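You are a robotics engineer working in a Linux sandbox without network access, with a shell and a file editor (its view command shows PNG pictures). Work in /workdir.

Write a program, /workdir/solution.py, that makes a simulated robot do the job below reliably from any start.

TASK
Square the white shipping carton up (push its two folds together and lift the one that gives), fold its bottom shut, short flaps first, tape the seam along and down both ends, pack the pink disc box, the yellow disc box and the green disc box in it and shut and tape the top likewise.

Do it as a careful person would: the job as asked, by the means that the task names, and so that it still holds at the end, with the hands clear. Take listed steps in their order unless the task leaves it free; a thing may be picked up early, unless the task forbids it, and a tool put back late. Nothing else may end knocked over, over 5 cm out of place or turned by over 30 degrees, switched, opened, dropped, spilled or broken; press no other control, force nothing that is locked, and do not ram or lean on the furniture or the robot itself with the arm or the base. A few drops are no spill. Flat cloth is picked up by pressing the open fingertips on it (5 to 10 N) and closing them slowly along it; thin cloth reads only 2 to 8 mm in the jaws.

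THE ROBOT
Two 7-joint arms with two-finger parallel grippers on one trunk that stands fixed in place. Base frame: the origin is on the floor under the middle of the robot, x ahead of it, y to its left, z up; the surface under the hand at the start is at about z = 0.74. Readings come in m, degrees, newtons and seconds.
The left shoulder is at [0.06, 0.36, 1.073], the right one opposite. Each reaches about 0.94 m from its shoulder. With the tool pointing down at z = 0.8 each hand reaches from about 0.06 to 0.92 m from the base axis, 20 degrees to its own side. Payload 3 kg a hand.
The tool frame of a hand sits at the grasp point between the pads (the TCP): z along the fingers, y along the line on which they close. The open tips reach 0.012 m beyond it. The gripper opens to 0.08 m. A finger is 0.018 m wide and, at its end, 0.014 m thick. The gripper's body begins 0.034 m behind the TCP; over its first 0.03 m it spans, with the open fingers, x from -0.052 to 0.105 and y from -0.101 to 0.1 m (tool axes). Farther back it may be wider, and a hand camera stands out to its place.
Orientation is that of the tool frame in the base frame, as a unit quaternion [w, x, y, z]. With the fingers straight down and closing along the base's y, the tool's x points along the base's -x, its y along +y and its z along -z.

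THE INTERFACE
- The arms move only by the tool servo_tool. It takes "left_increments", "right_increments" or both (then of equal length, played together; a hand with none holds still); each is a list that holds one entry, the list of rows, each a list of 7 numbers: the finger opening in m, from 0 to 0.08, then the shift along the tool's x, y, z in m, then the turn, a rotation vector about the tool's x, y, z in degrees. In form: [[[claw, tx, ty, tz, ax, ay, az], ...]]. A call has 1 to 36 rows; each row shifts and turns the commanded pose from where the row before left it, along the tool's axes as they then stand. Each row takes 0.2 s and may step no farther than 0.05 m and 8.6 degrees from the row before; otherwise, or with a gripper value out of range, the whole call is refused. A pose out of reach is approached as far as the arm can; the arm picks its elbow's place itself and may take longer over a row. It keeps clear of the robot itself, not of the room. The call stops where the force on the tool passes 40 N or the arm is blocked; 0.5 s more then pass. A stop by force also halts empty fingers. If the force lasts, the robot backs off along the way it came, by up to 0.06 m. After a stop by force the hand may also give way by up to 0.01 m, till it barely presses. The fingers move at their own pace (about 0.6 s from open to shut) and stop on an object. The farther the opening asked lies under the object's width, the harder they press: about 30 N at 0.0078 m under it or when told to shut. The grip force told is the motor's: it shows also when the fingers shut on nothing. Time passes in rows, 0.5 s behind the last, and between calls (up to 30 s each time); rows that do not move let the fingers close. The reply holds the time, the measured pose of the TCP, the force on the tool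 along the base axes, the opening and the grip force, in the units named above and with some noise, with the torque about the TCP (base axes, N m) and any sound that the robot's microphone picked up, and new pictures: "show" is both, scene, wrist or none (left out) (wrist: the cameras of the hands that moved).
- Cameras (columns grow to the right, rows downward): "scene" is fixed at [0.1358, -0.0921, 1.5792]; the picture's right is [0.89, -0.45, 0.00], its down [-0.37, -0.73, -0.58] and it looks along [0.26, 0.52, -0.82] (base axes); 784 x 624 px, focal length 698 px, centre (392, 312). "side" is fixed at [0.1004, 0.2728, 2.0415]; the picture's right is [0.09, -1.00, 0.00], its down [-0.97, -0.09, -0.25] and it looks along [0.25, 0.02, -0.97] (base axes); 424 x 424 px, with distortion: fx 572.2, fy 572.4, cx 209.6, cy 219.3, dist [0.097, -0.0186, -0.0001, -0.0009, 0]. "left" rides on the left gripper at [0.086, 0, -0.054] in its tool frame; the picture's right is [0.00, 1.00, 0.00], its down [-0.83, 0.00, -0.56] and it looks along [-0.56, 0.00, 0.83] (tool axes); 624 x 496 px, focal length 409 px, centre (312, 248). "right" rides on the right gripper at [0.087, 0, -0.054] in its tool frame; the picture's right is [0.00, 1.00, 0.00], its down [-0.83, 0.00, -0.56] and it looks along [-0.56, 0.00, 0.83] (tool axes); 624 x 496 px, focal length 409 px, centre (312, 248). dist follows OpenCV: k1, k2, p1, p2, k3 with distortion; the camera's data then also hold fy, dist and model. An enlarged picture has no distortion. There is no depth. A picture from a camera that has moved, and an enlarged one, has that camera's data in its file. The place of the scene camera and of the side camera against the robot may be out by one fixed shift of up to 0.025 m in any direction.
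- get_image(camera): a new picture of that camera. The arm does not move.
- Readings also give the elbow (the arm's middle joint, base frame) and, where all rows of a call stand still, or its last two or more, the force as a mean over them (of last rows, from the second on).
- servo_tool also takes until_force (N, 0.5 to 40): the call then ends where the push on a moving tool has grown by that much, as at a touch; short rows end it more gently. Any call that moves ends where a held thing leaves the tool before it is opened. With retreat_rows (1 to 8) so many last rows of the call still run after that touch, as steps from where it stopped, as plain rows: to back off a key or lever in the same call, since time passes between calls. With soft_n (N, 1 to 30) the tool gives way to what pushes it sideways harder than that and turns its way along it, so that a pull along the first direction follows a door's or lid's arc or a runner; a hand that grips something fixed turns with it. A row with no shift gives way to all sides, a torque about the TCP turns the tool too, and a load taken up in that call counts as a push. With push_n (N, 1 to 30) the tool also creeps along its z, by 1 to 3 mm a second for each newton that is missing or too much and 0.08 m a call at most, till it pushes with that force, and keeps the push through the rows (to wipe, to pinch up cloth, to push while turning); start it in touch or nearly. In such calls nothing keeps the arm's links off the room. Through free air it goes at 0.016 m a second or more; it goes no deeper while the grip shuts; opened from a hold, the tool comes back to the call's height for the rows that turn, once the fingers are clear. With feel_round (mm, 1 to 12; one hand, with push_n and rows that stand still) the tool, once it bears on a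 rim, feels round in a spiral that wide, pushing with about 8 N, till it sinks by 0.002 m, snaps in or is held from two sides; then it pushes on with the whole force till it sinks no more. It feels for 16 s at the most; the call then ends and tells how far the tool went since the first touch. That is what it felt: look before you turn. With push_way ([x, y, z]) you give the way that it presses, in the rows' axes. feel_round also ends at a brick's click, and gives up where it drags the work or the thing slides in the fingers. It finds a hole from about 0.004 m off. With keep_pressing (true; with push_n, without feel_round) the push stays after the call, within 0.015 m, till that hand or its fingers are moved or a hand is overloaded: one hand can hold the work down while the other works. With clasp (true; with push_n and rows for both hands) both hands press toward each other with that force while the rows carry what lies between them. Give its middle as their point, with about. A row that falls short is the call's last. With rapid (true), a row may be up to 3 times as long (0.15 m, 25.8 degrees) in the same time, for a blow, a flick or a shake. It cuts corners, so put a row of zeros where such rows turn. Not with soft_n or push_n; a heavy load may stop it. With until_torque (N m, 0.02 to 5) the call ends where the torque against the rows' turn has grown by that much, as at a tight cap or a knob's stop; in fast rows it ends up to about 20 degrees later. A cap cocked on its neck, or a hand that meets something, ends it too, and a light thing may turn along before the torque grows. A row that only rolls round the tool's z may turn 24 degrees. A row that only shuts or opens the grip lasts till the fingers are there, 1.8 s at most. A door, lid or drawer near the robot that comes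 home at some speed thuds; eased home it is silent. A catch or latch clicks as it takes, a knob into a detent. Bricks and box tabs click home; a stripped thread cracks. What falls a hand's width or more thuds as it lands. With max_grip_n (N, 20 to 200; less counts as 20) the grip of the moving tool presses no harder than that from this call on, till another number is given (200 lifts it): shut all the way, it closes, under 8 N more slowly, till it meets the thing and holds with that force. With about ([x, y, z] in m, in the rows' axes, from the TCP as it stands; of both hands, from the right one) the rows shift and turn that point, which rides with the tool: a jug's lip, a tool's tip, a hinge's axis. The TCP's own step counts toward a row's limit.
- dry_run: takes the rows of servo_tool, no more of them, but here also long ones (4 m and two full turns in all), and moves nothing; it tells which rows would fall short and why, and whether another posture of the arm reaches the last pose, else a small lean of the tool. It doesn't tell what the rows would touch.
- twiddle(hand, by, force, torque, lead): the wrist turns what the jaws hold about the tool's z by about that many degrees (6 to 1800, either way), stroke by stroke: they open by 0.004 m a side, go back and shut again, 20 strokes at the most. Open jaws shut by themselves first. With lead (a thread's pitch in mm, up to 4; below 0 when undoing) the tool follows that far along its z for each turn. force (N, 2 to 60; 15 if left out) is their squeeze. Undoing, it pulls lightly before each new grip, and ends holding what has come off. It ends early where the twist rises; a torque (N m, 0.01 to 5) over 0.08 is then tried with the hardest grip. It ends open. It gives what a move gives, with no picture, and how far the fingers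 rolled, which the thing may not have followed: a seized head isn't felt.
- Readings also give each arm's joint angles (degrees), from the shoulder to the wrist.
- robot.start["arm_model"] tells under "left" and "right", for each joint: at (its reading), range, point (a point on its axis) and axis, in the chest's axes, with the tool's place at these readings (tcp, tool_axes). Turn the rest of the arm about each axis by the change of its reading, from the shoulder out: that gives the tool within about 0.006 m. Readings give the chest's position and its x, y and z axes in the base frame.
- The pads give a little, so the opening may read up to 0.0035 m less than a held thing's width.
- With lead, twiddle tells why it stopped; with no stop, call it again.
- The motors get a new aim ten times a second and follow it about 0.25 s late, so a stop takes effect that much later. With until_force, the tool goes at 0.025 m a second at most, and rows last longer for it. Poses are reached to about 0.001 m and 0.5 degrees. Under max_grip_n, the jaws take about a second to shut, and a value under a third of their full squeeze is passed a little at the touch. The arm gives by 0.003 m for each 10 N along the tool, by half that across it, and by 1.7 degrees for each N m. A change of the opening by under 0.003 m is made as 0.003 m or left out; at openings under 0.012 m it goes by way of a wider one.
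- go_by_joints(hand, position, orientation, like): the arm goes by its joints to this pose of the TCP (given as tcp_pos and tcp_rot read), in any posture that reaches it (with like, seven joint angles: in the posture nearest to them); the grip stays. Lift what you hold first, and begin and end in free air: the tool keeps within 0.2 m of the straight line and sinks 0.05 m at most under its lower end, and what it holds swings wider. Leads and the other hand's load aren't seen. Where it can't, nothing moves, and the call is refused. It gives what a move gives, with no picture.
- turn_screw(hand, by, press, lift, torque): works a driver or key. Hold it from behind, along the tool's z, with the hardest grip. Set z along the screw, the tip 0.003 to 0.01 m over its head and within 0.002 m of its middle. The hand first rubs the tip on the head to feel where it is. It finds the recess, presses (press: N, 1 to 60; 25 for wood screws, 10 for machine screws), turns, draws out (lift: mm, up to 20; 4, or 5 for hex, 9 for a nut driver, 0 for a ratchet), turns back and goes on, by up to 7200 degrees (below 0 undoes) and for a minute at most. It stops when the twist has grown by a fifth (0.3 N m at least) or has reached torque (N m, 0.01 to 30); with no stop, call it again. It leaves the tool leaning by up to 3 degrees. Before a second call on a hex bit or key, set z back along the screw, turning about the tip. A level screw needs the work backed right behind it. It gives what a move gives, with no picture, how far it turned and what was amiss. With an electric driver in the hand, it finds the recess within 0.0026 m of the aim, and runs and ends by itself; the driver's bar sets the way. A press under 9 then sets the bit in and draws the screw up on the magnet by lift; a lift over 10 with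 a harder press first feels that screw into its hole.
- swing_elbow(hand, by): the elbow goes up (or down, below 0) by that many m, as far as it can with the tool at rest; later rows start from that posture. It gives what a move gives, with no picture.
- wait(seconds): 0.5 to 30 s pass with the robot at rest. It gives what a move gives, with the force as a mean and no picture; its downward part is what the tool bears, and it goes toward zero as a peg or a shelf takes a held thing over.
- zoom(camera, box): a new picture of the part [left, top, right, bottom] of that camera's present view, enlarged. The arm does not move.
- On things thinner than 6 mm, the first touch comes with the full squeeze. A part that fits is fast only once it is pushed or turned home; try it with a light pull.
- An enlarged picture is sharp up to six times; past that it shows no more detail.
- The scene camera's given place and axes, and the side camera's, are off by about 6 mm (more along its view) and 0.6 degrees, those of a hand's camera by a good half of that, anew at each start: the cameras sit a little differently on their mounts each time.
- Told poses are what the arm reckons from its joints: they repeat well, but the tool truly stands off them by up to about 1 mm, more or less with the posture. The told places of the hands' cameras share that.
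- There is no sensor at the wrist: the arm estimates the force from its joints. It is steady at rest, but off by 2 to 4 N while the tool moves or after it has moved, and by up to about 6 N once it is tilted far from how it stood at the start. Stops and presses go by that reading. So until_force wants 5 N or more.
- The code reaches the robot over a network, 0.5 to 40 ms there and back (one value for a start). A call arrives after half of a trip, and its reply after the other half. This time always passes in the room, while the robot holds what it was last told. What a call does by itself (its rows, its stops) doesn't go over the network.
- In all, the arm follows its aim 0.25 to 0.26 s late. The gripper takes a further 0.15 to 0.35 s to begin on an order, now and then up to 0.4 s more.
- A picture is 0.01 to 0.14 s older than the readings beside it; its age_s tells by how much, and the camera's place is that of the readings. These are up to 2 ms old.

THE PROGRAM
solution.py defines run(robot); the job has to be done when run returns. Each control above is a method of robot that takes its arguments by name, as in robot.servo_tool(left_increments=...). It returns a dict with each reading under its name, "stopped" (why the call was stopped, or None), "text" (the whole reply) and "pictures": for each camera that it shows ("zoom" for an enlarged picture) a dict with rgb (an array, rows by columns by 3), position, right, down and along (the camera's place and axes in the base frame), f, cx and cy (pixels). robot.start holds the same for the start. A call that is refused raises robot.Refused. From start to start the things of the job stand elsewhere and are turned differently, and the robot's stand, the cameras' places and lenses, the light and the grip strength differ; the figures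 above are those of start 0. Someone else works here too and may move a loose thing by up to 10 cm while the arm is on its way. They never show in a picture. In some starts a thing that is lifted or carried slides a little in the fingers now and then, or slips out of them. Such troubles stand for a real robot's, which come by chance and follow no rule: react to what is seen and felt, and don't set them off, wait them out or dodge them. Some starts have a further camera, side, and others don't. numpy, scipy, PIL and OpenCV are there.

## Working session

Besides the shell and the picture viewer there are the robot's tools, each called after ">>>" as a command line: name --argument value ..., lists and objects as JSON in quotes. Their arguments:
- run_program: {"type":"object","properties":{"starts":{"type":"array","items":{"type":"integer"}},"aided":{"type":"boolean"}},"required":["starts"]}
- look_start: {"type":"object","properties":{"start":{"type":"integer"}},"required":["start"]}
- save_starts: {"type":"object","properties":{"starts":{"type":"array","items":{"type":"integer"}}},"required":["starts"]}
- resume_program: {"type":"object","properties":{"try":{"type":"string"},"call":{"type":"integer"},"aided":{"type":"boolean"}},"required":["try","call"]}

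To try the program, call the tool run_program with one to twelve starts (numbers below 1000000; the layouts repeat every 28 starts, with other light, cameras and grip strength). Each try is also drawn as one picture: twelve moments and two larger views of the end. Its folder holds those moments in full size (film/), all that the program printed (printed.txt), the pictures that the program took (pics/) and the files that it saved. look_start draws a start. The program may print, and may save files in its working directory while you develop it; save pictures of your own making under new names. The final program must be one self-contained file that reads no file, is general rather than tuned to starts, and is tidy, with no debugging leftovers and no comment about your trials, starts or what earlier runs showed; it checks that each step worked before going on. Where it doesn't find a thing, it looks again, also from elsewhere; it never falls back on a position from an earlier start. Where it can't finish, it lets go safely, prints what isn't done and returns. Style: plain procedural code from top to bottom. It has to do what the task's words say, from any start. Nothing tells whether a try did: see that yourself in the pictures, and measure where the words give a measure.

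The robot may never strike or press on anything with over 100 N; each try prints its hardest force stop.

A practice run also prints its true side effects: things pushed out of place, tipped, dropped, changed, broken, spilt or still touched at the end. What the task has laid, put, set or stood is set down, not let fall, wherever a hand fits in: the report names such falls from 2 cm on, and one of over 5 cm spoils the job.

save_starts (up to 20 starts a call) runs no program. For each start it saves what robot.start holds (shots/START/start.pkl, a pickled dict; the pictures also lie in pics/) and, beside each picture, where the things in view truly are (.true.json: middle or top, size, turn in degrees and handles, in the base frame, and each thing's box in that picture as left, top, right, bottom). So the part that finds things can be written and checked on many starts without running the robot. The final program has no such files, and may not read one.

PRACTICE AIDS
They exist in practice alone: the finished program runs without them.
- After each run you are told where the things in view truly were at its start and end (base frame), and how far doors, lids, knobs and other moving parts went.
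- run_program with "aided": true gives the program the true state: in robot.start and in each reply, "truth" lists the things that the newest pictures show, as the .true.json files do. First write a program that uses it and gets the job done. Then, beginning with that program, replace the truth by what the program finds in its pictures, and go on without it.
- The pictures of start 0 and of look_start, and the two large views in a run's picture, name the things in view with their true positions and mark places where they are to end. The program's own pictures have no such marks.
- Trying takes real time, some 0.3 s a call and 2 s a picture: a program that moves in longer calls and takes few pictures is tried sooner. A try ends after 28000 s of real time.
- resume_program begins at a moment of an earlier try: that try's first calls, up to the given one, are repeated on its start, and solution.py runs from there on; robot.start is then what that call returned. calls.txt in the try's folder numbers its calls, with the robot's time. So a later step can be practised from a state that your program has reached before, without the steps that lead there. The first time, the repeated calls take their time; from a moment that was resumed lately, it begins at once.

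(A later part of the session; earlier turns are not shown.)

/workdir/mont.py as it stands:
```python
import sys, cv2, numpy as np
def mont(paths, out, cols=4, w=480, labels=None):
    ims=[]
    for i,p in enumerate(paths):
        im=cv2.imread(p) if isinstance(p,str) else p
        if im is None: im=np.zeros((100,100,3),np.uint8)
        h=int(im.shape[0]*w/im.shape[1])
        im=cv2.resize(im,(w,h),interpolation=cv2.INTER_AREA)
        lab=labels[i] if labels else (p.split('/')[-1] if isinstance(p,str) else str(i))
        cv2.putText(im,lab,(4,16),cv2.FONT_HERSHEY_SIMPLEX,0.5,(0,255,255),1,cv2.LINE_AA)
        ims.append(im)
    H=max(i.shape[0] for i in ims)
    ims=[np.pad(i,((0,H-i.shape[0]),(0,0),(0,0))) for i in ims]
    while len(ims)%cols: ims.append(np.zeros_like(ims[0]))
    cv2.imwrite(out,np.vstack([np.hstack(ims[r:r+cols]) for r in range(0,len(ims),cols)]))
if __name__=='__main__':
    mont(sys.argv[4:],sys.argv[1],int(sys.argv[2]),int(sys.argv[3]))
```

View /workdir/runs/122_start139/film.png

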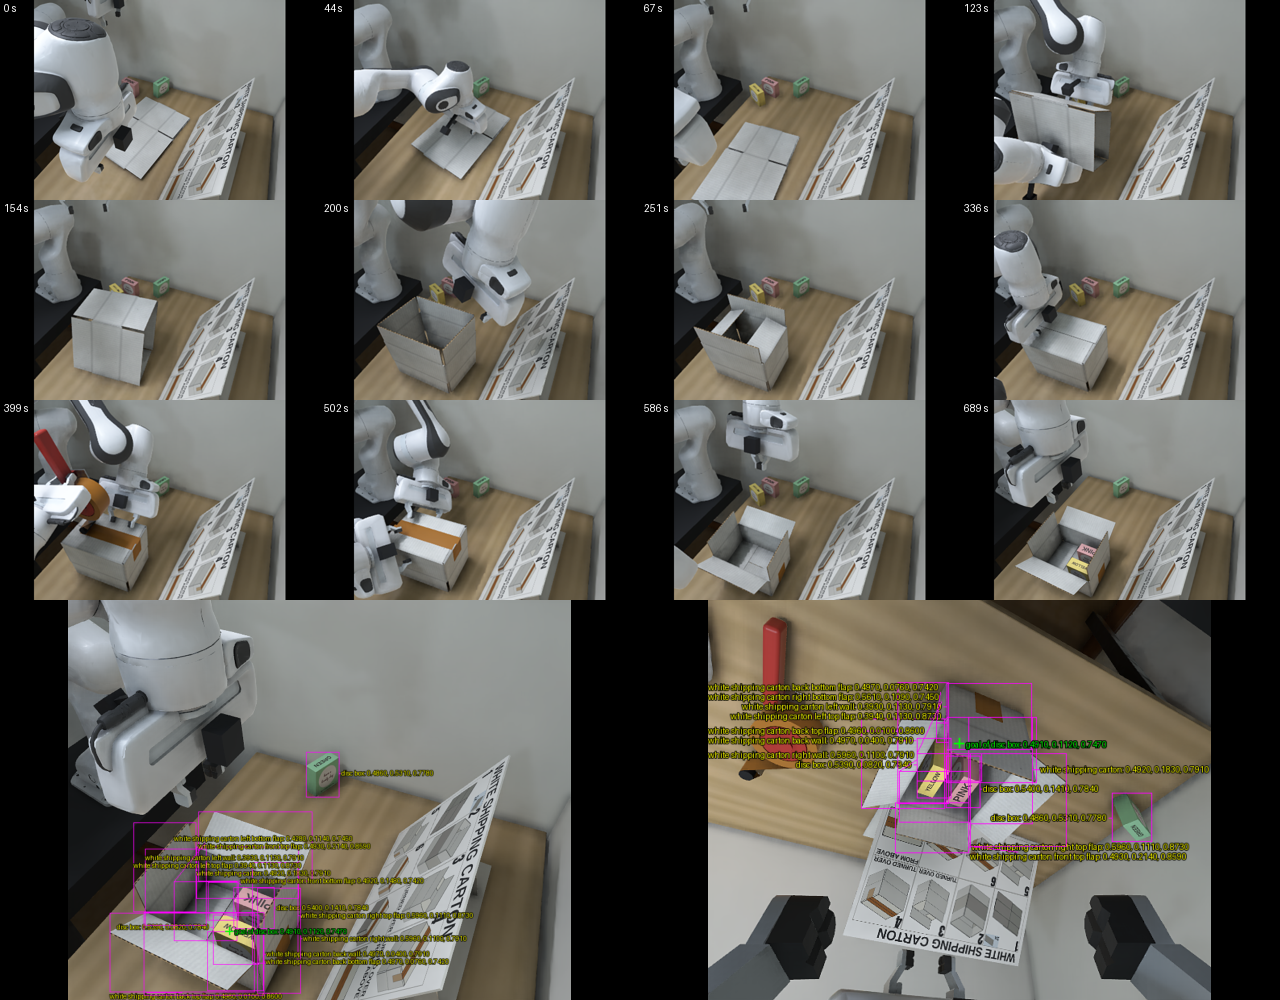

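```bash
cd /workdir; tail -42 runs/122_start139/calls.txt | tr '\n' ';'; echo; for f in $(ls runs/122_start139/pics/*.json | tail -12); do echo $f $(cut -c1-150 $f); done; cat src/room.py
```

```text
237 604.3 s servo_tool;238 606.3 s servo_tool;239 608.0 s servo_tool;240 612.3 s servo_tool;241 615.2 s go_by_joints;242 616.0 s servo_tool;243 617.7 s servo_tool;244 617.7 s get_image;245 625.6 s servo_tool;246 627.5 s servo_tool;247 630.2 s servo_tool;248 631.7 s servo_tool;249 633.1 s servo_tool;250 635.1 s servo_tool;251 635.1 s get_image;252 635.1 s get_image;253 638.1 s servo_tool;254 640.1 s servo_tool;255 640.1 s get_image;256 645.6 s servo_tool;257 645.6 s get_image;258 648.0 s servo_tool;259 648.0 s get_image;260 649.0 s servo_tool;261 650.9 s servo_tool;262 652.6 s servo_tool;263 656.9 s servo_tool;264 661.5 s servo_tool;265 663.3 s servo_tool;266 663.3 s get_image;267 670.8 s servo_tool;268 672.6 s servo_tool;269 675.3 s servo_tool;270 676.8 s servo_tool;271 679.4 s wait;272 681.2 s servo_tool;273 682.9 s servo_tool;274 683.6 s servo_tool;275 684.3 s servo_tool;276 687.1 s servo_tool;277 687.9 s servo_tool;278 688.6 s servo_tool;
runs/122_start139/pics/261_left.json {"position": [0.323, 0.3571, 1.2573], "right": [0.8184, 0.5746, 0.0061], "down": [0.4469, -0.643, 0.622], "along": [0.3613, -0.5064, -0.783], "f": 408
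runs/122_start139/pics/262_right.json {"position": [0.3231, -0.1307, 1.2571], "right": [-0.8165, 0.5774, -0.0032], "down": [0.4511, 0.6416, 0.6204], "along": [0.3603, 0.5052, -0.7842], "f"
runs/122_start139/pics/265_left.json {"position": [0.1581, 0.4704, 1.1595], "right": [0.0026, 1.0, -0.0045], "down": [0.8775, -0.0001, 0.4794], "along": [0.4794, -0.0051, -0.8775], "f": 4
runs/122_start139/pics/268_left.json {"position": [0.4532, 0.4546, 1.1485], "right": [-0.1553, -0.9879, 0.0019], "down": [-0.818, 0.1296, 0.5604], "along": [-0.5539, 0.0855, -0.8282], "f"
runs/122_start139/pics/270_left.json {"position": [0.4535, 0.455, 0.9243], "right": [-0.1554, -0.9879, -0.0009], "down": [-0.8163, 0.1279, 0.5634], "along": [-0.5564, 0.0883, -0.8262], "f
runs/122_start139/pics/279_right.json {"position": [0.2405, -0.2476, 1.3174], "right": [-0.8179, 0.5755, -0.0006], "down": [0.4038, 0.5746, 0.7119], "along": [0.41, 0.582, -0.7023], "f": 4
runs/122_start139/pics/286_left.json {"position": [0.3245, 0.3554, 1.2579], "right": [0.8191, 0.5736, -0.0034], "down": [0.4516, -0.6414, 0.6202], "along": [0.3535, -0.5096, -0.7844], "f"
runs/122_start139/pics/287_right.json {"position": [0.3227, -0.13, 1.2575], "right": [-0.8167, 0.577, -0.0012], "down": [0.4509, 0.6395, 0.6227], "along": [0.3601, 0.5081, -0.7825], "f": 4
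runs/122_start139/pics/290_left.json {"position": [0.1313, 0.4013, 1.1611], "right": [-0.0035, 1.0, -0.0056], "down": [0.8819, 0.0057, 0.4713], "along": [0.4713, -0.0033, -0.8819], "f": 4
runs/122_start139/pics/292_left.json {"position": [0.4151, 0.3553, 1.1488], "right": [-0.464, -0.8858, -0.0034], "down": [-0.732, 0.3812, 0.5647], "along": [-0.4989, 0.2645, -0.8253], "f"
runs/122_start139/pics/294_left.json {"position": [0.4127, 0.356, 0.9248], "right": [-0.4669, -0.8844, 0.0025], "down": [-0.7299, 0.3869, 0.5636], "along": [-0.4993, 0.2613, -0.8261], "f"
runs/122_start139/pics/302_right.json {"position": [0.2408, -0.2473, 1.3176], "right": [-0.8176, 0.5758, -0.0002], "down": [0.4046, 0.5747, 0.7113], "along": [0.4097, 0.5815, -0.7028], "f"


# ---------------------------------------------------------------- room on the table

def lattice(*ranges):
    return np.stack(np.meshgrid(*ranges, indexing='ij'), -1).reshape(-1, len(ranges))


def outline(half_x, half_y, *heights):
    points = lattice(*(np.linspace(-half, half, 2 + int(half / 0.008)) for half in (half_x, half_y)), heights)
    return points[(np.abs(points[:, 0]) == half_x) | (np.abs(points[:, 1]) == half_y)]


def slab(half_x, half_y, height):
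    return lattice(*(np.linspace(-half, half, 2 + int(half / 0.012)) for half in (half_x, half_y)), [height])


HAND_BODY = np.vstack([outline(0.021, 0.102, -0.034, -0.09), lattice([-0.052], [-0.022, 0.022], [-0.045, -0.08]),
                       lattice([0.075, 0.111], [-0.019, 0.019], [-0.05, -0.085]),
                       [0.055 * heading(a) - back * Z for a in range(0, 360, 45) for back in (0.15, 0.22, 0.29)]])
GUN_RIM = [HUB[:2] + 0.0545 * heading(a)[:2] for a in range(0, 360, 20)] + [(0.153, -0.05), (0.14, -0.063), (-0.153, -0.018)]
GUN_BODY = (np.array([(x, y, z) for x, y in GUN_RIM for z in (0, 0.058)]) - GRIP[0]) @ GRIP[1]
GUN_OUTLINE = outline(0.153, 0.055, 0.03)
# Blocks that hold each thing: middle and half sizes in its own axes, and how far it leans back.
BULK = {name: [((half[2] - 0.004) * Z, half, 0)] for name, half in BOXES.items()}
BULK['tape gun'] = [((0.0375, 0.0095, 0), (0.051, 0.051, 0.058), 0), ((-0.087, -0.018, 0), (0.067, 0.012, 0.046), 0),
                    ((0.115, -0.035, 0), (0.04, 0.028, 0.058), 0)]
BULK['fallen tape gun'] = [(middle * MIRROR, half, lean) for middle, half, lean in BULK['tape gun']]
BULK['leaflet'] = [((0.0445, 0, -0.0227), (0.05, 0.21, 0.297), 27)]
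BULK['wall'] = [((0, 1.012, 0), (2, 1, 2), 0)]
BULK['flat carton'] = [((0, 0, 0), (0.12, 0.17, 0.012), 0)]
BULK['standing sleeve'] = [((0, 0, 0), (LENGTH, WIDTH, 0.215), 0)]
BULK['standing carton'] = [((0, 0, 0), (LENGTH, WIDTH, 0.17), 0)]
SPREAD_FLAPS = (0, 0, 0.125), (LENGTH, WIDTH + 0.062, 0.018), 0


def hand_points(*poses, holding=np.zeros((0, 3))):
    points = []
    for place, axes, opening in poses:
        fingers = [(x, y * (opening / 2 + thick), z) for x in (-0.009, 0.009) for y in (-1, 1)
                   for thick, z in ((0, 0.012), (0.014, 0.012), (0.02, -0.012), (0.025, -0.034))]
        points.append(place + np.vstack([fingers, HAND_BODY, holding]) @ axes.T)
    return np.vstack(points)


def gap_to(points, name, pose):
    """How near the points (the last axis but one) come to a thing at this pose; below 0 if they reach into it."""
    gaps = []
    for middle, half, lean in BULK[name] + [SPREAD_FLAPS] * int(min(pose[6:], default=0) < -20):
        beyond = np.abs((points - placed(np.array(middle), pose)) @ (rot(Z, pose[2]) @ rot(Y, lean))) - half
        gaps.append((np.linalg.norm(np.maximum(beyond, 0), axis=-1) + np.minimum(beyond.max(-1), 0)).min(-1))
    return np.min(gaps, 0)


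def room(points, names):
    return np.min([np.ones(points.shape[:-2])] + [gap_to(points, name, S['at'][name]) for name in names], 0)


def spread_over(points, poses):
    """Points that belong to the pose (0, 0, 0), at each of these poses."""
    turns = Rotation.from_rotvec(poses[:, 2:3] * Z, degrees=True).as_matrix()
    return points @ turns.transpose(0, 2, 1) + (poses * (1, 1, 0))[:, None]


def room_at(points, poses, names):
    return np.concatenate([room(spread_over(points, poses[k:k + 100]), names) for k in range(0, len(poses), 100)])


def crowding(points, poses, movable=()):
    """Grows where the points, put at the poses, come near the things on the table. A movable box costs no more than moving it."""
    points = points[np.unique(np.round(points / 0.008), axis=0, return_index=True)[1]]
    cost = 0
    S['gaps'] = []  # dev
    for name, height in [(colour, 0.11) for colour in COLOURS] + [('tape gun', 0.11), ('leaflet', 0.3)]:
        gap = room_at(points[points[:, 2] < TABLE + height], poses, [name])
        S['gaps'].append(gap)  # dev
        cost = cost + np.minimum(5 * shortfall(gap, 0.025) + 0.5 * shortfall(gap, 0.06), 1.6 if name in movable else np.inf)
    return cost


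def overhang(points, poses):
    return 8 * shortfall(((spread_over(points, poses) - S['corner']) @ S['inward']).min(1), 0.025)


def least_strain(options):
    least = 20
    for option in options:
        least = min(least, strain(*option)) if least > 0.3 else least
    return least


def cheapest(poses, costs, paths):
    """The pose at which its cost and the strain of the moves there add up to the least. Each move is a choice of (hand, path).
    A pose that strains the arms tells against those near it."""
    feared, totals = np.zeros(len(poses)), {}
    while len(totals) < (40 if min(totals.values(), default=20) < 12 else 200):
        k = np.argmin(costs + feared)
        if k in totals:
            break
        load = 0
        for options in paths(poses[k]):
            load += least_strain(options) if load < 20 else 0
        totals[k] = costs[k] + load
        feared = np.maximum(feared, min(load, 4) * (1 - np.linalg.norm((poses - poses[k]) / (0.06, 0.06, 20), axis=1)))
        feared[k] = max(feared[k], load)
    best = min(totals, key=totals.get)
    S['dbg'] = '%.1f+%.1f n=%d gaps %s' % (costs[best], totals[best] - costs[best], len(totals), I([g[best] * 1e3 for g in S['gaps']]))  # dev
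    S['dbg'] += ' ' + ','.join('%.1f' % least_strain(p) for p in paths(poses[best]))  # dev
    if totals[best] - costs[best] >= 20:
        raise Snag('there is no place on the table where the hands can do this')
    return poses[best]


def table_poses(step, turns):
    ahead, left, turn = lattice(np.arange(0.06, 0.36, step), np.arange(-0.6, -0.28, step), turns).T
    places = S['corner'] + np.outer(ahead, S['inward']) + np.outer(left, np.cross(Z, S['inward']))
    return np.column_stack([places[:, :2], turn])


def work_sweep(pose):
    """Points of all that comes near the table while the carton that stands at a pose is worked on."""
    points = [hand_points(*taping_path(pose, packed), holding=GUN_BODY) for packed in (False, True)]
    paths = [*tipping_paths(pose, lying_place(pose), -0.025), short_flap_path(pose, True, 1, 100)[::4],
             *long_flap_paths(pose, True)]
    return np.vstack(points + [hand_points(*sum(paths, [])), placed(slab(0.15, WIDTH + 0.01, 0.04), pose)])


def flat_sweep(flat):
    paths = fold_paths(flat, OPENING + EASING, (12, 9, 0.02, 0.03))
    return np.vstack([hand_points(*sum(paths, [])), placed(slab(0.12, 0.17, 0.01), flat)])


def standing_moves(lying, place, shut):
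    """The ways to stand a carton up that lies a little less handily than at this pose."""
    lying = np.r_[lying[:3] + (-0.01, 0.01, -4), lying[3:]]
    return [(hand, path[:-1:3] + path[-1:]) for hand, path in standing_paths(lying, place, shut)]


def choose_work_place(movable):
    """Where the carton is to stand: on the table, with room for the hands and the gun, and within easy reach."""
    poses = table_poses(0.018, np.arange(-30, 31, 6))
    costs = 60 * ((poses[:, :2] - 0.52 * heading(13 - if_far(13))[:2]) ** 2).sum(1) + ((poses[:, 2] - 2 + if_far(20)) / 25) ** 2
    costs += crowding(work_sweep(np.zeros(3)), poses, movable) + overhang(outline(0.08, 0.06, 0), poses)
    costs += np.minimum(overhang(outline(LENGTH, WIDTH, 0), poses), 3 - if_far(2))

    def paths(pose):
        near, far = pose + (-0.012, 0, -3), pose + (0.005, 0, 5)
        (keeping, second, _), holding = long_flap_paths(near, True), holding_path(far, False)
        tipping = tipping_outline(near, lying_place(pose))
        folding = short_flap_path(far, False, 1, 105)
        moves = [('right', taping_path(near, True)), ('right', taping_path(far, True)), ('right', tipping[1]),
                 ('left', tipping[0]), ('left', holding_path(near, True)), ('left', holding),
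                 ('left', spreading_paths(far)[0][:1]), (S['lead'], keeping + second[::9]), (S['lead'], folding[::12])]
        return [[option] for option in moves] + [standing_moves(opened(lying_place(pose)), pose, True)]
    return cheapest(poses, costs, paths)


def opened(pose, skew=0, short=0, long=0):
    return np.r_[pose[:3], skew, short, short, long, long]


def lying_pose(flat):
    """Where the carton that is squared up from this flat pose comes to lie."""
    return opened(np.r_[placed(0.048 * Y, flat)[:2], flat[2]], 16)


def choose_flat_place(flat, place, movable):
    """Where the flat carton is to lie, so that the hands get at its folds and can take it on to the work place."""
    poses = np.vstack([flat, table_poses(0.015, np.arange(-35, 26, 5))])
    costs = crowding(flat_sweep(np.zeros(3)), poses, movable) + overhang(outline(0.05, 0.15, 0), poses)
    costs += 40 * ((poses[:, :2] - place[:2]) ** 2).sum(1) + (wrap(poses[:, 2] - place[2]) / 28) ** 2
    costs += (wrap(poses[:, 2] - flat[2]) / 90) ** 2
    costs[0] -= 1

    def paths(pose):
        folding = fold_paths(pose + (0.008, 0.008, 0), OPENING + EASING, (30, 30, 1, 1))
        return [standing_moves(lying_pose(pose), place, False)] + [[option] for option in zip(HANDS, folding)]
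    return cheapest(poses, costs, paths)


def drag_route(start, goal):
    """The flat carton's poses on its way, by the place where it has the most room to turn."""
    turn, vias = wrap(goal[2] - start[2]), (start[:2] + goal[:2]) / 2 + lattice(*[np.arange(-0.15, 0.16, 0.025)] * 2)
    routes = np.array([[start, (*via, start[2] + first * turn), (*via, start[2] + second * turn), (*goal[:2], start[2] + turn)]
                       for via in vias for first, second in ((0.5, 0.5), (0, 0.5), (0.5, 1), (0, 1))])
    poses = np.hstack([routes[:, :-1] + share * np.diff(routes, axis=1) for share in (0.25, 0.5, 0.75, 1)]).reshape(-1, 3)
    costs = crowding(placed(outline(0.12, 0.17, 0.01), np.zeros(3)), poses) + overhang(outline(0.04, 0.04, 0), poses)
    costs = costs.reshape(len(routes), -1)
    lengths = np.linalg.norm(np.diff(routes[..., :2], axis=1), axis=2).sum(1)
    return list(routes[np.argmin(costs.max(1) + costs.mean(1) + 8 * lengths)])


def dragging_sweep(start, goal):
    poses = np.array(smooth(drag_route(start, goal), (0.02, 0.02, 8))[1:])
    return np.vstack(spread_over(placed(outline(0.11, 0.16, 0.01), np.zeros(3)), poses))


def other_things(name):
    return [other for other in S['at'] if other in BULK and other != name]


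def beyond_reach(poses):
    """How much farther off they are than the lead hand reaches when it points straight down."""
    return np.maximum(np.linalg.norm(to_shoulder(S['lead'], poses), axis=-1) - 0.775, 0)


def way_down(grasp):
    """Points of the hand on its way down to a box."""
    return hand_points(grasp, backed(grasp, PEEK / 2), *(raised(backed(grasp, PEEK), by) for by in (0, 0.025, 0.05, 0.08)))


def wanted_grasps(name, box):
    """The grasps by which a standing box is packed or a lying one is stood up, each with the box's pose as the hand faces it."""
    grasp, ways = (box_grasp, (0, 180)) if name in COLOURS else (edge_grasp, (0, 90, 180, 270))
    return [(box + (0, 0, way), grasp(box + (0, 0, way))) for way in ways]


def easy_grasps(name, box):
    return [(facing, grasp) for facing, grasp in wanted_grasps(name, box)
            if room(way_down(grasp), other_things(name)) > 0.012 and len(postures(S['lead'], grasp))
            and strain(S['lead'], [grasp]) < 12]


def sliding_holds(name, others):
    """The holds by which a box can be slid and that the hand has room for among other things, the squarest first.
    Each comes after the pose that the box takes in it, as jaws that shut askew turn it."""
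    box, leans = S['at'][name], np.arange(-45, 46, 15)
    if name in COLOURS:
        holds = [((abs(askew) + abs(lean)) / 15 + (off != 0.012) / 2, box + askew * Z, box_grasp(box + way * Z, askew, off, lean))
                 for way, askew, off, lean in lattice((0, 180), (0, -15, 15, -30, 30, -44, 44), (-0.012, 0, 0.012), leans)]
        holds += [(2.5 + abs(lean) / 15, box, box_grasp(box, across, 0, lean))
                  for across, lean in lattice((90, 270), np.arange(-60, 61, 15))]
    else:
        holds = [(lean / 15, box, top_press(box, askew, lean)) for askew, lean in lattice(np.arange(0, 360, 30), (0, 25, 40))]
    holds = [(cost + 3 * shortfall(gap, 0.02), at, hold) for cost, at, hold in holds
             for gap in [room(way_down(hold), others)] if gap > 0.008]
    return ((at, hold) for _, at, hold in sorted(holds, key=lambda entry: entry[0])
            if strain(S['lead'], [backed(hold, PEEK), hold]) < 12)


def grasp_room(name, poses, others, turn=0):
    """The room for the best of the wanted grasps, if a box were at each of these poses."""
    return np.max([room_at(hand_points(grasp), poses, others) for _, grasp in wanted_grasps(name, turn * Z)], 0)


def free_places(name, box, hold, kept_clear):
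    """Where a box that is held so can be slid to, out of the way of the points. Those at which it is easy to grasp come first."""
    half, others = BOXES[name], other_things(name)
    poses = box + lattice(*[np.arange(-0.16, 0.17, 0.02)] * 2, np.arange(-75, 76, 15))
    body = placed(outline(half[0], half[1] + 0.005, 0.01, half[2], 2 * half[2]), np.zeros(3))
    clear = cKDTree(kept_clear).query(spread_over(body, poses), distance_upper_bound=0.04)[0].min(1)
    poses, clear = poses[clear > 0.012], clear[clear > 0.012]
    if not len(poses):
        return
    hand = (hand_points(hold) - placed(0 * Z, box)) @ rot(Z, box[2]) + TABLE * Z
    costs = 6 * np.linalg.norm(poses[:, :2] - box[:2], axis=1) + np.abs(poses[:, 2] - box[2]) / 90 + overhang(body, poses)
    costs += 4 * shortfall(clear, 0.04) + 2 * shortfall(room_at(body, poses, others), 0.035)
    costs += 3 * (beyond_reach(poses) > 0) + 30 * beyond_reach(poses) + 4 * shortfall(grasp_room(name, poses, others), 0.03)
    order, awkward = [k for k in np.argsort(costs)[:300] if costs[k] < 14 and gap_to(kept_clear, name, poses[k]) > 0.018], []
    for k in order:
        gaps = room_at(np.vstack([body, hand]), box + np.linspace(0, 1, 8)[:, None] * (poses[k] - box), others)
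        if gaps.min() > min(gaps[0], 0.008) - 0.003:
            if costs[k] < costs[order[0]] + 1.5 and len(awkward) < 30 and easy_grasps(name, poses[k]):
                yield poses[k]
            else:
                awkward.append(poses[k])
    yield from awkward


def sliding_paths(name, kept_clear):
    """Some ways to slide a box out of the way of the points, each after the pose at which it ends."""
    holds = itertools.islice(sliding_holds(name, other_things(name)), 8)
    ways = ((goal, [backed(hold, PEEK), hold, carried_along(hold, box, goal)]) for box, hold in holds
            for goal in itertools.islice(free_places(name, box, hold, kept_clear), 0, 7, 6))
    return list(itertools.islice((way for way in ways if strain(S['lead'], way[1]) < 12), 10))


def is_cramped(path):
    """The right wrist would come too near its own shoulder."""
    return min(np.linalg.norm(to_shoulder('right', backed(pose, 0.25)[0])) for pose in path) < 0.34


def returning_paths(name, gun):
    """The ways for the right hand to take the gun from this pose back to its place or, if it has to be turned over, near it."""
    place, grasp, others = S['gun place'], gun_grasp(gun), other_things(name)
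    paths = [[grasp, above('right', grasp), carried_along(above('right', grasp), gun, place)], [grasp, above('right', grasp)]]
    if 'fallen' in name:
        places = [np.r_[placed(by * X, place)[:2], place[2]] for by in (0, 0.04, 0.08)]
        paths = [turning_path(gun, at, side) for at in places for side in (1, -1)
                 if room(placed(GUN_OUTLINE, at), others) > -0.02]
    return [path for path in paths if room(hand_points(gun_peek(name, gun, path[0]), *path), others) > 0.008
            and not is_cramped(path) and strain('right', path) < 10]


def handier_place(name):
    """A pose near its own place that the gun can be dragged to, and from which it can be taken."""
    gun, place = S['at'][name], S['gun place']
    poses = np.r_[place[:2], gun[2]] + lattice(*[np.arange(-0.12, 0.13, 0.03)] * 2, np.arange(-90, 91, 30))
    body = placed(GUN_OUTLINE, np.zeros(3))
    costs = 12 * np.linalg.norm(poses[:, :2] - place[:2], axis=1) + np.abs(poses[:, 2] - gun[2]) / 45
    costs += sum(3 * shortfall(room_at(body, gun + share * (poses - gun), other_things(name)), 0.03) for share in (0.3, 0.6, 1))
    costs += overhang(outline(0.09, 0.05, 0), poses)
    for pose in poses[np.argsort(costs)[:120]]:
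        if all(returning_paths(name, pose + off * X) for off in (-0.015, 0.015)):
            return pose
    raise Snag('the tape gun lies where it cannot be taken')


def dragging_paths(name, goal):
    """The ways for the right hand to drag the gun to a goal, those with the most room and the least lean first."""
    gun, found = S['at'][name], []
    for askew, lean, off in lattice(np.arange(0, 360, 15), (0, 25, -25, 40), (0, -0.028, 0.028)):
        press = gun_press(name, gun, askew, lean, off)
        path = [press, carried_along(press, gun, goal)]
        gap = room(hand_points(*path, *(raised(pose, by) for pose in path for by in (0.05, 0.1))), other_things(name))
        if gap > 0.008 and (askew % 45 == 0 or gap < 0.03):
            found.append((abs(lean) / 25 + 40 * abs(off) + 3 * shortfall(gap, 0.03), path))
    return [path for _, path in sorted(found, key=lambda entry: entry[0])][:24]


def toppling_paths(name):
    """The ways to take the gun that stands on an edge to its place, turned as it should be or less, and tilt it over there."""
    gun, place, paths = S['at'][name], S['gun place'], []
    for share, lean in lattice((0, 0.35, 0.7, 1), (0, 20)):
        grasp, there = roll_grasp(name, gun, 90, lean), place + share * wrap(gun[2] - place[2]) * Z
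        down = [raised(roll_grasp(name, there, tilt, lean), 0.002) for tilt in (90, 72, 53)]
        paths.append([grasp[:2] + (0.08,), above('right', grasp), above('right', down[0])] + down)
    return [path for path in paths if room(hand_points(*path), other_things(name)) > 0.005 and not is_cramped(path)]


def righting_paths(name):
    """The ways to stand a lying box up that the hand has room for, each with the pose at which the box ends."""
    others, found = other_things(name), []
    release = hand_points(righting_path(0 * Z, 0 * Z)[-1][:2] + (0.08,))
    for box, _ in easy_grasps(name, S['at'][name]):
        places = box + lattice(*[np.arange(-0.16, 0.17, 0.04)] * 2, np.arange(-90, 91, 30))
        costs = 4 * np.linalg.norm(places[:, :2] - box[:2], axis=1) + np.abs(places[:, 2] - box[2]) / 120
        costs += overhang(outline(0.06, 0.06, 0), places) + 6 * shortfall(room_at(release, places, others), 0.03)
        costs += 2 * shortfall(grasp_room(COLOURS[0], places, others, 90), 0.04)
        for k in np.argsort(costs)[:60:6]:
            path = righting_path(box, places[k])
            if room(hand_points(*path[1:], holding=lattice((-0.04, 0.04), (-0.038, 0.038), (0, 0.05))), others) > 0.012:
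                found.append((costs[k], places[k] + (0, 0, 90), path))
    return [entry[1:] for entry in sorted(found, key=lambda entry: entry[0])]
```

```bash
cd /workdir && ls runs/122_start144/pics | grep png | tail -42 | tr '\n' ' '; echo; ls runs/122_start148/pics | grep png | tr '\n' ' '; P=runs/122_start144/pics; python3 mont.py v/a.png 6 300 $(ls $P/*_left.png | tail -30)
```

```text
238_left.png 239_right.png 244_left.png 245_right.png 254_left.png 255_right.png 259_left.png 261_left.png 263_left.png 271_right.png 279_left.png 280_right.png 283_left.png 285_left.png 287_left.png 301_left.png 302_right.png 305_left.png 308_left.png 311_left.png 313_left.png 328_left.png 329_right.png 332_left.png 335_left.png 338_left.png 341_left.png 353_left.png 354_right.png 357_left.png 360_left.png 363_left.png 366_left.png 378_left.png 379_right.png 382_left.png 385_left.png 388_left.png 392_left.png 404_left.png 405_right.png 408_left.png 
000_left.png 000_right.png 000_scene.png 000_side.png 001_left.png 002_right.png 003_scene.png 008_left.png 009_right.png 013_right.png 017_right.png 019_right.png 038_right.png 042_left.png 043_right.png 057_left.png 058_right.png 067_left.png 068_right.png 078_left.png 079_right.png 088_left.png 089_right.png 098_left.png 099_right.png 108_left.png 109_right.png 
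```

View /workdir/v/a.png

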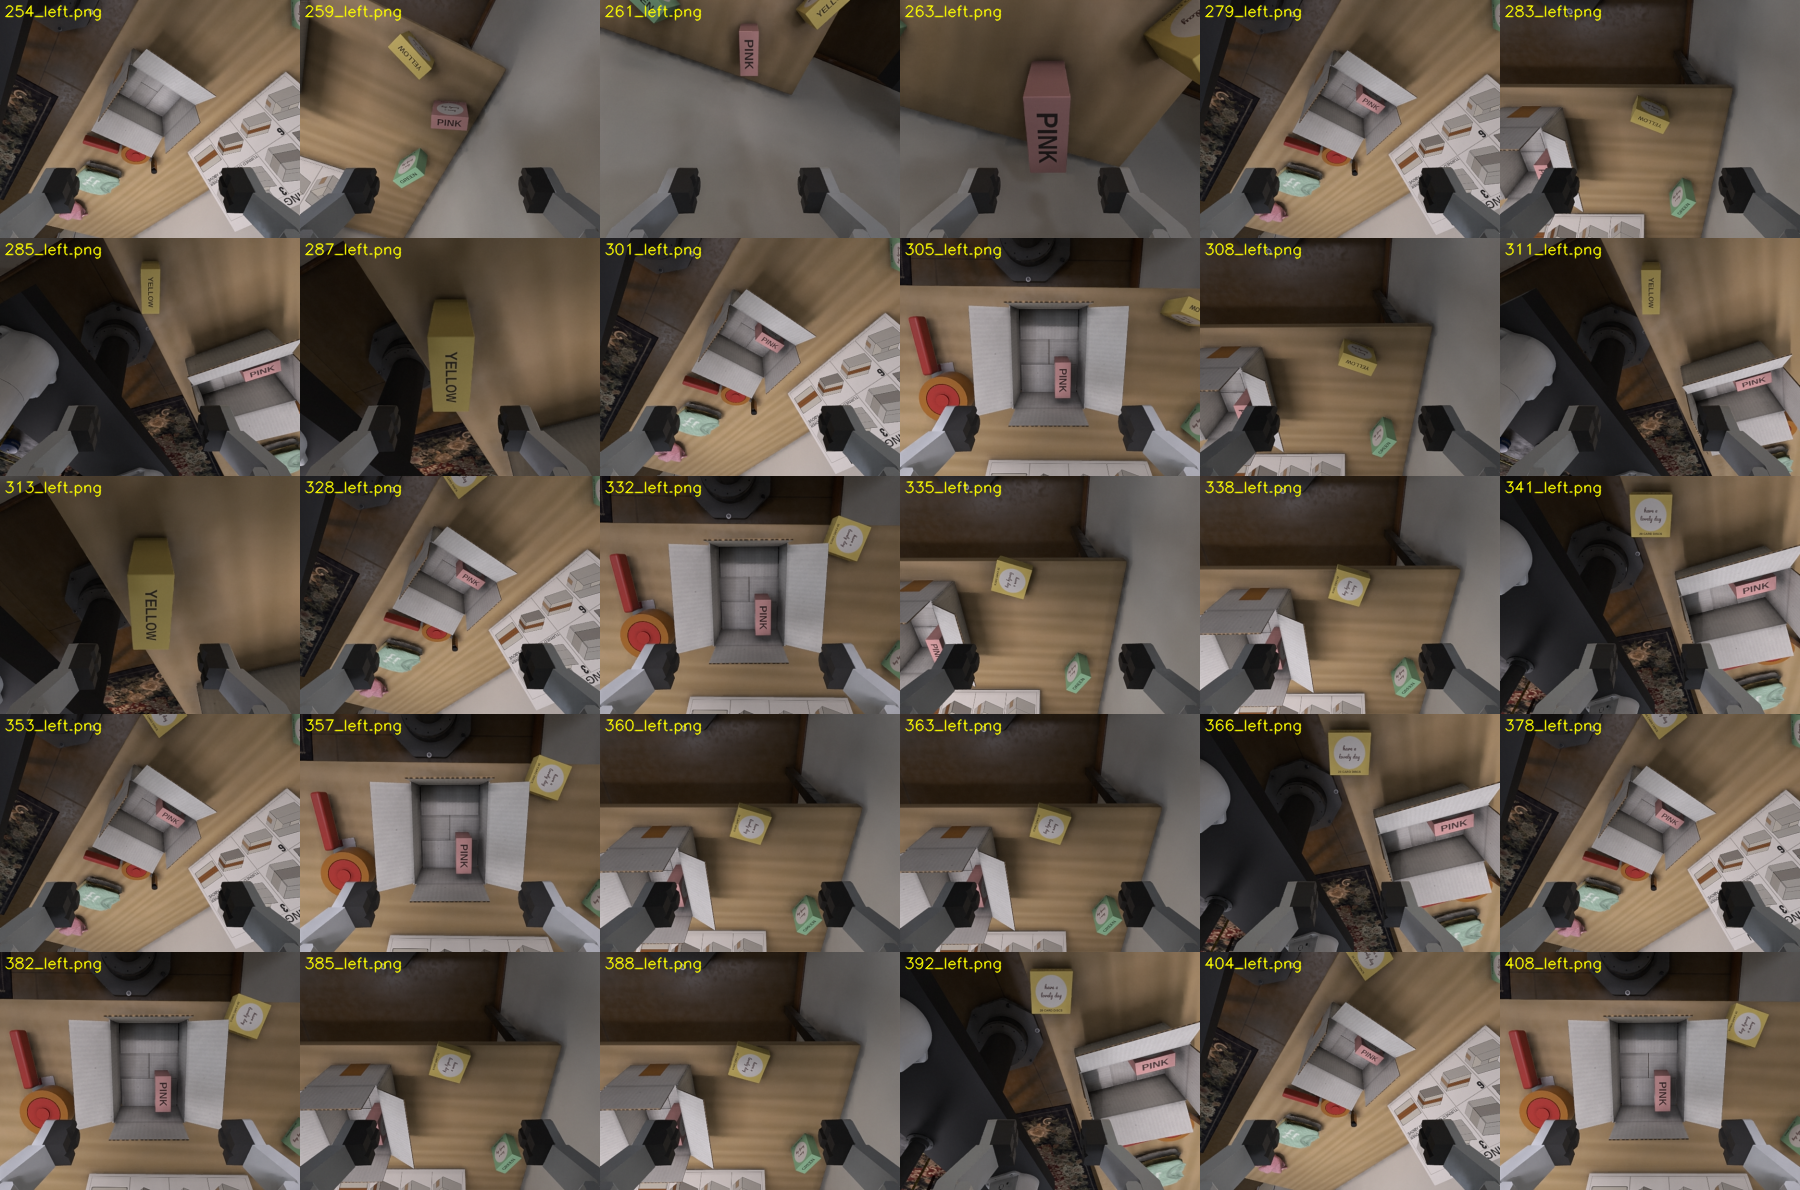

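View /workdir/runs/122_start148/film.png

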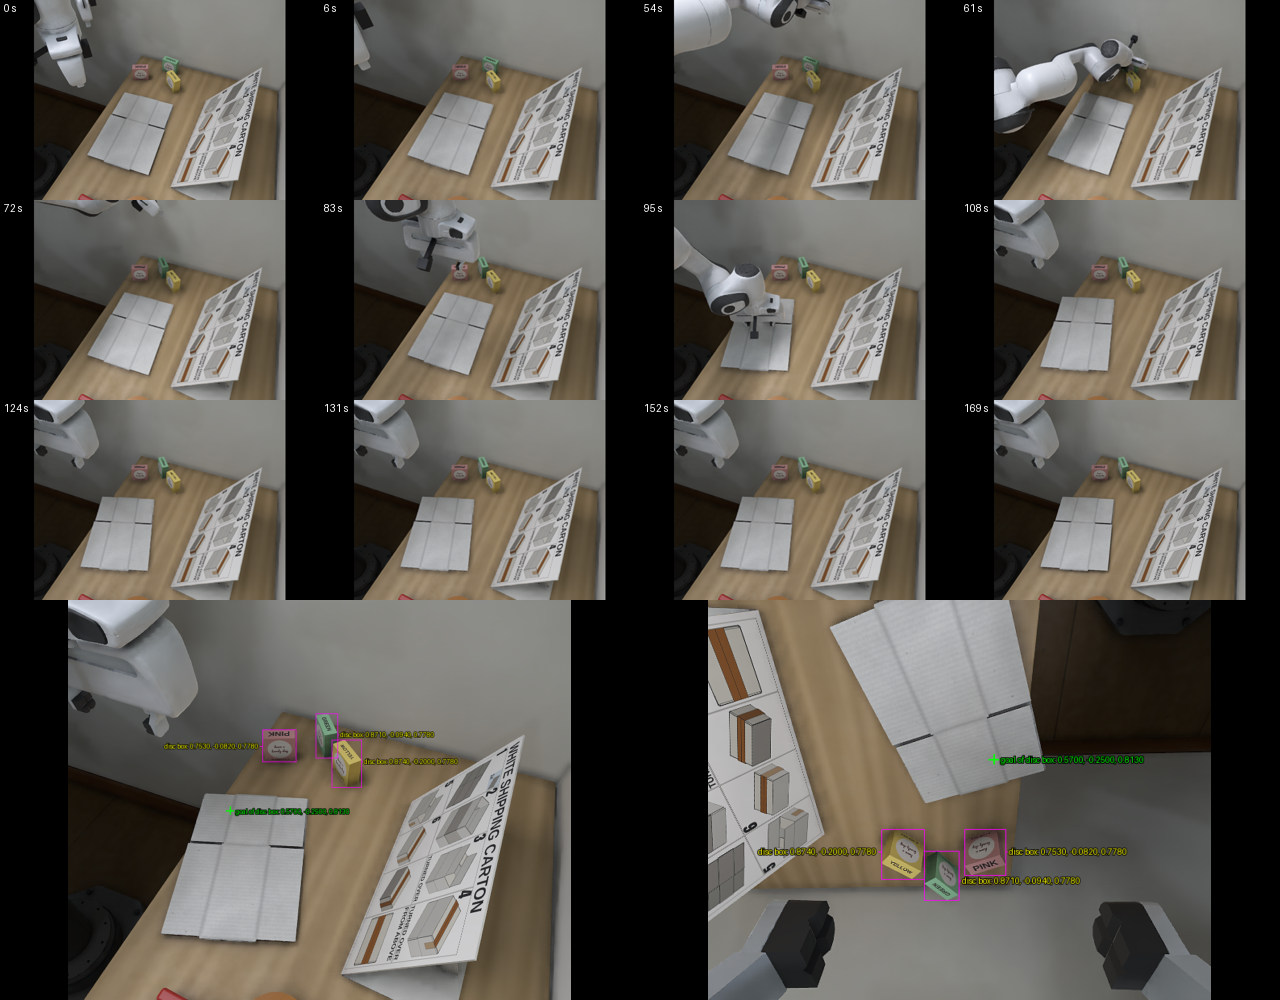

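```bash
cd /workdir && cp solution.py v/final_122.py && rm -rf old/src122 && cp -r src old/src122 && cat b.sh rep.sh fin.sh src/x1.py src/head.py; ./b.sh; cat sim.py
```

```text
#!/bin/bash
# b.sh [folder step] [last]: builds solution.py, for a fresh or a resumed run
if [ -n "$2" ]; then echo "RESUME=('$1',$2); LAST=${3:-99}" > src/_r.py; grep "^== $2 " runs/$1/log.txt; else echo "RESUME=None; LAST=${1:-99}" > src/_r.py; fi
./mk.sh src/see.py src/paths.py src/room.py src/find.py src/job.py src/_r.py src/x1.py
#!/bin/bash
# rep.sh [run number]: the troubles in each try of the newest (or that) run
N=${1:-$(ls runs | tail -1 | cut -c1-3)}
for d in $(ls -dv runs/${N}_*); do echo "## $d: $(grep -E '^(DONE|FAILED)' $d/log.txt) $(grep '^==' $d/log.txt | tail -1 | cut -d' ' -f2) $(grep -E '^   (work|flat) ' $d/log.txt | awk '{printf "%s %s %s ", $1,$2,$3}')"; grep -E "SNAG|!!|\?\?|shift|snag\]" $d/log.txt | grep -v "heard: snap" | sed -e 's/Trouble while trying to //; s/(the readings are from after the stop)//; s/the force on the tool passed its limit at//; s/out of reach, approached as far as the arm can//; s/; the command.*//' | awk '!s[$0]++' | cut -c1-${2:-190} | head -${3:-6}; done; date
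#!/bin/bash
# builds the final, self-contained solution.py
cat src/head.py src/core.py src/see.py src/paths.py src/room.py src/find.py src/job.py | grep -v '  # dev$' > solution.py; python3 -m py_compile solution.py && cp solution.py v/final.py


def RESUMING(robot, to_do):
    S['k'] = -1
    if RESUME:
        folder, first = RESUME
        S.update(pickle.load(open('/workdir/runs/%s/state%02d.pkl' % (folder, first), 'rb'))); take_reply(robot.start)
        for h in HANDS:
            if np.linalg.norm(measured(h)[0] - S[h][0]) > 0.005: sync(h)
        del to_do[:first]; S['k'] = first - 1
    S['robot'] = Spy(robot)
def CRASHED():
    import traceback; print('SNAG', traceback.format_exc())
_begin = begin
def begin(robot):
    if RESUME:
        s0 = pickle.load(open('/workdir/shots/0/start.pkl', 'rb'))
        for k in ('arm_model', 'chest position'): robot.start.setdefault(k, s0[k])
    _begin(robot)
"""Squares a flat carton up, folds and tapes its bottom, packs three disc boxes, and folds and tapes its top.

Things are found by fitting their shapes to the edges in the pictures of the hands' cameras. The pose of a thing is its x, y and
turn on the table; that of a hand is its place, axes and opening. STEPS, at the end, lists the job with a check for each step.
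S holds what is known so far: the hands' commanded poses, the last reply, and under 'at' the pose of each thing.
"""
"""Offline kinematic run of the whole job: python3 sim.py [-v] [-s seed] layouts"""
import sys,os,time,pickle,traceback
args=sys.argv[1:]; VERB='-v' in args; args=[a for a in args if a!='-v']; SEED=0; LASTK=99
if '-s' in args: i=args.index('-s'); SEED=int(args[i+1]); del args[i:i+2]
if '-l' in args: i=args.index('-l'); LASTK=int(args[i+1]); del args[i:i+2]
sys.argv=sys.argv[:1]
from t5 import *
import geo; G=geo.g
def sim(s):
    S.clear(); S['offline']=1; f=fresh(s); S.update(pickle.load(open('v/layouts.pkl','rb'))[s]); S['plans']=0; out=[]; rng=np.random.default_rng(s+100*SEED); t0=time.time(); A=S['at']
    if SEED:
        for n in COLOURS+('tape gun','flat carton'):
            sg=(.006,.006,3) if SEED<10 else (.025,.025,40) if n in COLOURS else (.02,.02,8); h=BULK[n][0][1] if n!='tape gun' else (.153,.055)
            for _ in range(200):
                p=A[n]+rng.normal(0,1,3)*sg; P0=placed(outline(h[0],h[1],.01),p)
                if room(P0,other_things(n))>(.02 if SEED>=10 else .005) and (n not in COLOURS or ((P0-S['corner'])@S['inward']).min()>.02 and room(P0,['wall'])>.04): A[n]=p; break
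    st=dict(k=0,bad={},n=0)
    def P(*a):
        t=' '.join(str(x) for x in a)
        if VERB or any(w in t for w in ('SNAG','work ','flat ','shift','stand ')) and 'not done' not in t: out.append('[%d]'%st['k']+t.replace('Trouble while trying to ','')[:1700 if 'TRACK' in t else 170])
    def flag(kind,v,worse=min):
        k=(st['k'],kind); st['bad'][k]=worse(st['bad'].get(k,v),v)
    def watch(f):
        B={h:arm_balls(h,f.q[h][None])[0] for h in HANDS}
        g=np.linalg.norm(B['left'][:,None]-B['right'],axis=2)-BALL_RADII[:,None]-BALL_RADII; g[HAND:,HAND:]=1
        if g.min()<.008: flag('arms',int(g.min()*1e3))
        if os.environ.get('QK')==str(st['k']) and np.abs(f.q['left']-st.get('ql',0)).max()>6: st['ql']=f.q['left']; out.append('Q '+I(f.q['left'])+' p '+I(f.pose('left')[0]*1e3))
        for h in HANDS:
            w=(S['wall'][1]-B[h]@S['wall'][0]-BALL_RADII)[LINKS:].min()
            if w<.004: flag('wall',int(w*1e3))
            lo,hi=np.array(S['arms'][h]['range']).T; m=np.minimum(f.q[h]-lo,hi-f.q[h])
            if m.min()<1: flag(h[0]+'lim%d'%(m.argmin()+1),int(m.min()))
            HP=hand_points(f.pose(h)+(f.w[h],))
            if h=='right' and st['k'] in (6,16) and 'right' in S['held']:
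                p,R=f.pose(h); GP=p+GUN_BODY@R.T; c=carton(); loc=(GP-placed(0*Z,c))@rot(Z,c[2]); side=loc[:,1].mean()
                if side<-.05 and p[2]>.85:
                    top=.172 if st['k']==6 else .102; d=np.max(np.abs(loc-(0,0,0))-(LENGTH,WIDTH,top),1).min()
                    if d<.02: flag('gun_carton',int(d*1e3))
                    if loc[:,2].min()<.04: flag('gun_table',int(loc[:,2].min()*1e3))
                    b=arm_balls(h,f.q[h][None])[0]; low=(b[:,2]-BALL_RADII)[LINKS:HAND].min()-TABLE
                    if low<.12: flag('armlow',int(low*1e3))
                d=cKDTree(hand_points(f.pose('left')+(f.w['left'],))).query(np.vstack([GP,HP]))[0].min()
                if d<.022: flag('gun_left%d'%(np.round(((p+R@GRIP[1].T@(ROLLER-GRIP[0])-placed(0*Z,c))@rot(Z,c[2]))[0]*20)*50),int(d*1e3))
                d=np.linalg.norm(to_shoulder('right',p-.25*R[:,2]))
                if d<.31: flag('cramp',int(d*1e3))
                d=room(GP,[n for n in A if n in BOXES or n=='leaflet'])
                if d<.015: flag('gun_other',int(d*1e3))
            for n in A:
                if n==st.get('handled') or n not in BULK or 'carton' in n or 'sleeve' in n or n=='wall' or n=='tape gun' and st['k'] in (6,16) and h=='right' or n in COLOURS and st['k']==11+COLOURS.index(n): continue
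                d=gap_to(HP,n,A[n])
                if d<.004: flag(h[0]+'hit_'+n[:4],int(d*1e3))
            if h in f.cmd:
                e=np.linalg.norm(f.pose(h)[0]-f.cmd[h][0])
                if e>.003 and f.cmd[h][0][2]<1.06 or e>.045: flag(h[0]+'miss',int(e*1e3),max)
    f.watch=watch
    def tp(hand,rank,byj,track):
        if rank>3: flag(hand[0]+'rank',round(float(rank),1),max)
        if os.environ.get('QK')==str(st['k']) and hand=='left': P('   TRACK',' | '.join(I(q) for q in track))
        if VERB: P('   reach',hand,'%.1f'%rank,'J' if byj else 's',I(track[0]),'->',I(track[-1]))
    def find(*guesses,sights=None):
        next(iter(sights or [0]),None); name,pose=guesses[0]; pose=np.array(pose,float)
        if len(guesses)>1 and name not in BOXES:
            pose[:3]+=rng.normal(0,1,3)*(.003,.003,1)
            if name=='standing sleeve' and st['k']==4: pose[2]+=3
            if st['k']==14 and 1: pose[:2]-=.012*heading(pose[2])[:2]
            if st['k']==15: pose[:2]-=.01*heading(pose[2]+90)[:2]
            if name=='flat carton': pose[2]=guesses[0][1][2]+rng.normal(0,1.5)
        A[name]=pose; return name,[0]
    def force(h):
        st['n']+=h=='left'; return heading(S['work'][2]+90)*st['n']*6*(h=='left')
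    def roll(top,ahead,*keys):
        G['work'](right=[rolling(top,ahead,*k) for k in keys],step=0.01,turn=6); w,h,l=keys[-1]
        r=['rip']*int(abs(w)<.1115 and h<.0125)+['snap']*int(w>0 and h<-.03 and l<=28); S['heard']+=r; return r
    def is_packed(c): G['park'](*HANDS); del A[c]; return True
    def fit_flaps(v,sh,pose,fl): return pose
    def set_jaws(h,o,*a): G['work'](**{h:S[h][:2]+(o,)}); return o
    G.update(print=P,trace=lambda *h:None,trace_plan=tp,find=find,look=lambda *h:[0],seen_again=lambda n,*h:A[n],grip=lambda h,*a:set_jaws(h,0.),
             force=force,roll=roll,fit_flaps=fit_flaps,refine=lambda v,s,p,r:p,shows_tape=lambda *a:True,brief=lambda T:'',trouble=lambda:None,gun_check=lambda:None,gun_now=lambda:None)
    G.setdefault('plan0',G['plan']); PL=[]; G.setdefault('slide0',G['slide_box']); G.setdefault('drag0',G['drag_flat_carton'])
    def slide_spy(n,k):
        st['handled']=n; r=G['slide0'](n,k); st['handled']=None
        if not r: P('shift  NO',n)
        return r
    def drag_spy(goal,gain):
        for n in COLOURS+('leaflet','tape gun'):
            d=room(np.vstack(spread_over(placed(outline(.12,.17,.01),np.zeros(3)),np.array(smooth(drag_route(carton(),goal),(.01,.01,4))))),[n])
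            if d<.003: flag('route_'+n[:4],int(d*1e3))
        return G['drag0'](goal,gain)
    G.update(slide_box=slide_spy,drag_flat_carton=drag_spy)
    def plan_spy(*a): PL.append(a); return G['plan0'](*a)
    G['plan']=plan_spy
    def explain(hand,path,standing,working=None):
        now=joints(hand)[None]; Q=postures(hand,path[0]); other=standing if working is None else working
        P('PLAN',hand,'now',I(now[0]),'to',I(path[0][0]*1e3),'n=%d'%len(Q),'paired' if working is not None else '','servo way %.1f'%follow(hand,now,[S[hand],path[0]],standing)[0][0])
        if len(Q):
            c,tr=follow(hand,Q,path,other); k=c.argmin(); mid=now+(Q[k]-now)*np.linspace(.1,.9,7)[:,None]
            P('  cost %.1f jway %s'%(c[k],I(posture_cost(hand,mid,standing[0]))),'along',I([posture_cost(hand,q[None],other[min(i,len(other)-1)],len(other)>1)[0] for i,q in enumerate(tr[k])]))
            geo.print=P; cs=[posture_cost(hand,q[None],other[min(i,len(other)-1)],len(other)>1)[0] for i,q in enumerate(tr[k])]; i=int(np.argmax(cs)); why(hand,tr[k][i:i+1],other[min(i,len(other)-1):]); why(hand,mid[posture_cost(hand,mid,standing[0]).argmax()][None],standing)
    S.update(T={},slots=SLOTS,form='flat carton',work=np.r_[placed(np.array([0.2,-0.43,0]),A['wall'])[:2],A['wall'][2]])
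    res='ok'; S['lead']=HANDS[int(S['work'][1] < -0.1)]
    try:
        G['park'](*HANDS)
        for k,step in enumerate(G['STEPS']):
            if k==0 or k>LASTK: continue
            if os.environ.get('ONLY') and k>1 and k not in (6,16):
                if k in (3,9): A.pop(S['form']); S['form']=standing_form(k==9); A[S['form']]=opened(S['work'],0,80,50)
                if k in (11,12,13): del A[COLOURS[k-11]]
                continue
            st['k']=k; step=list(step)
            if step[2] is G['is_packed']: step[2]=is_packed
            st['failed']=0
            try: step[1](*step[3:]); ok=step[2] is None or step[2](*step[3:])
            except Snag as e:
                P('SNAG',e); ok=False
                if VERB:
                    for a in PL[-3:]: explain(*a)
            if not ok: res='FAIL %d'%k; break
    except Exception: res='CRASH '+traceback.format_exc()
    bad=' '.join('%d:%s=%s'%(k,n,v) for (k,n),v in st['bad'].items())
    if VERB: return '\n'.join(['%2d %s'%(s,res)]+out+[bad])
    short=' '.join(' '.join(o.split()[1:4]) if 'SNAG' not in o else o for o in out).replace('work','W').replace('flat','F').replace('shift ','').replace('stand ','').replace('right ','R').replace('left ','L')
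    return '%2d %s %.0fs | %s | %s'%(s,res,time.time()-t0,short,bad)
if __name__=='__main__':
    L=[int(a) for a in args] or [k for k in range(28) if k not in (8,25)]
    with Pool(2) as Pl:
        for r in Pl.imap(sim,L,1): print(r,flush=True)
```

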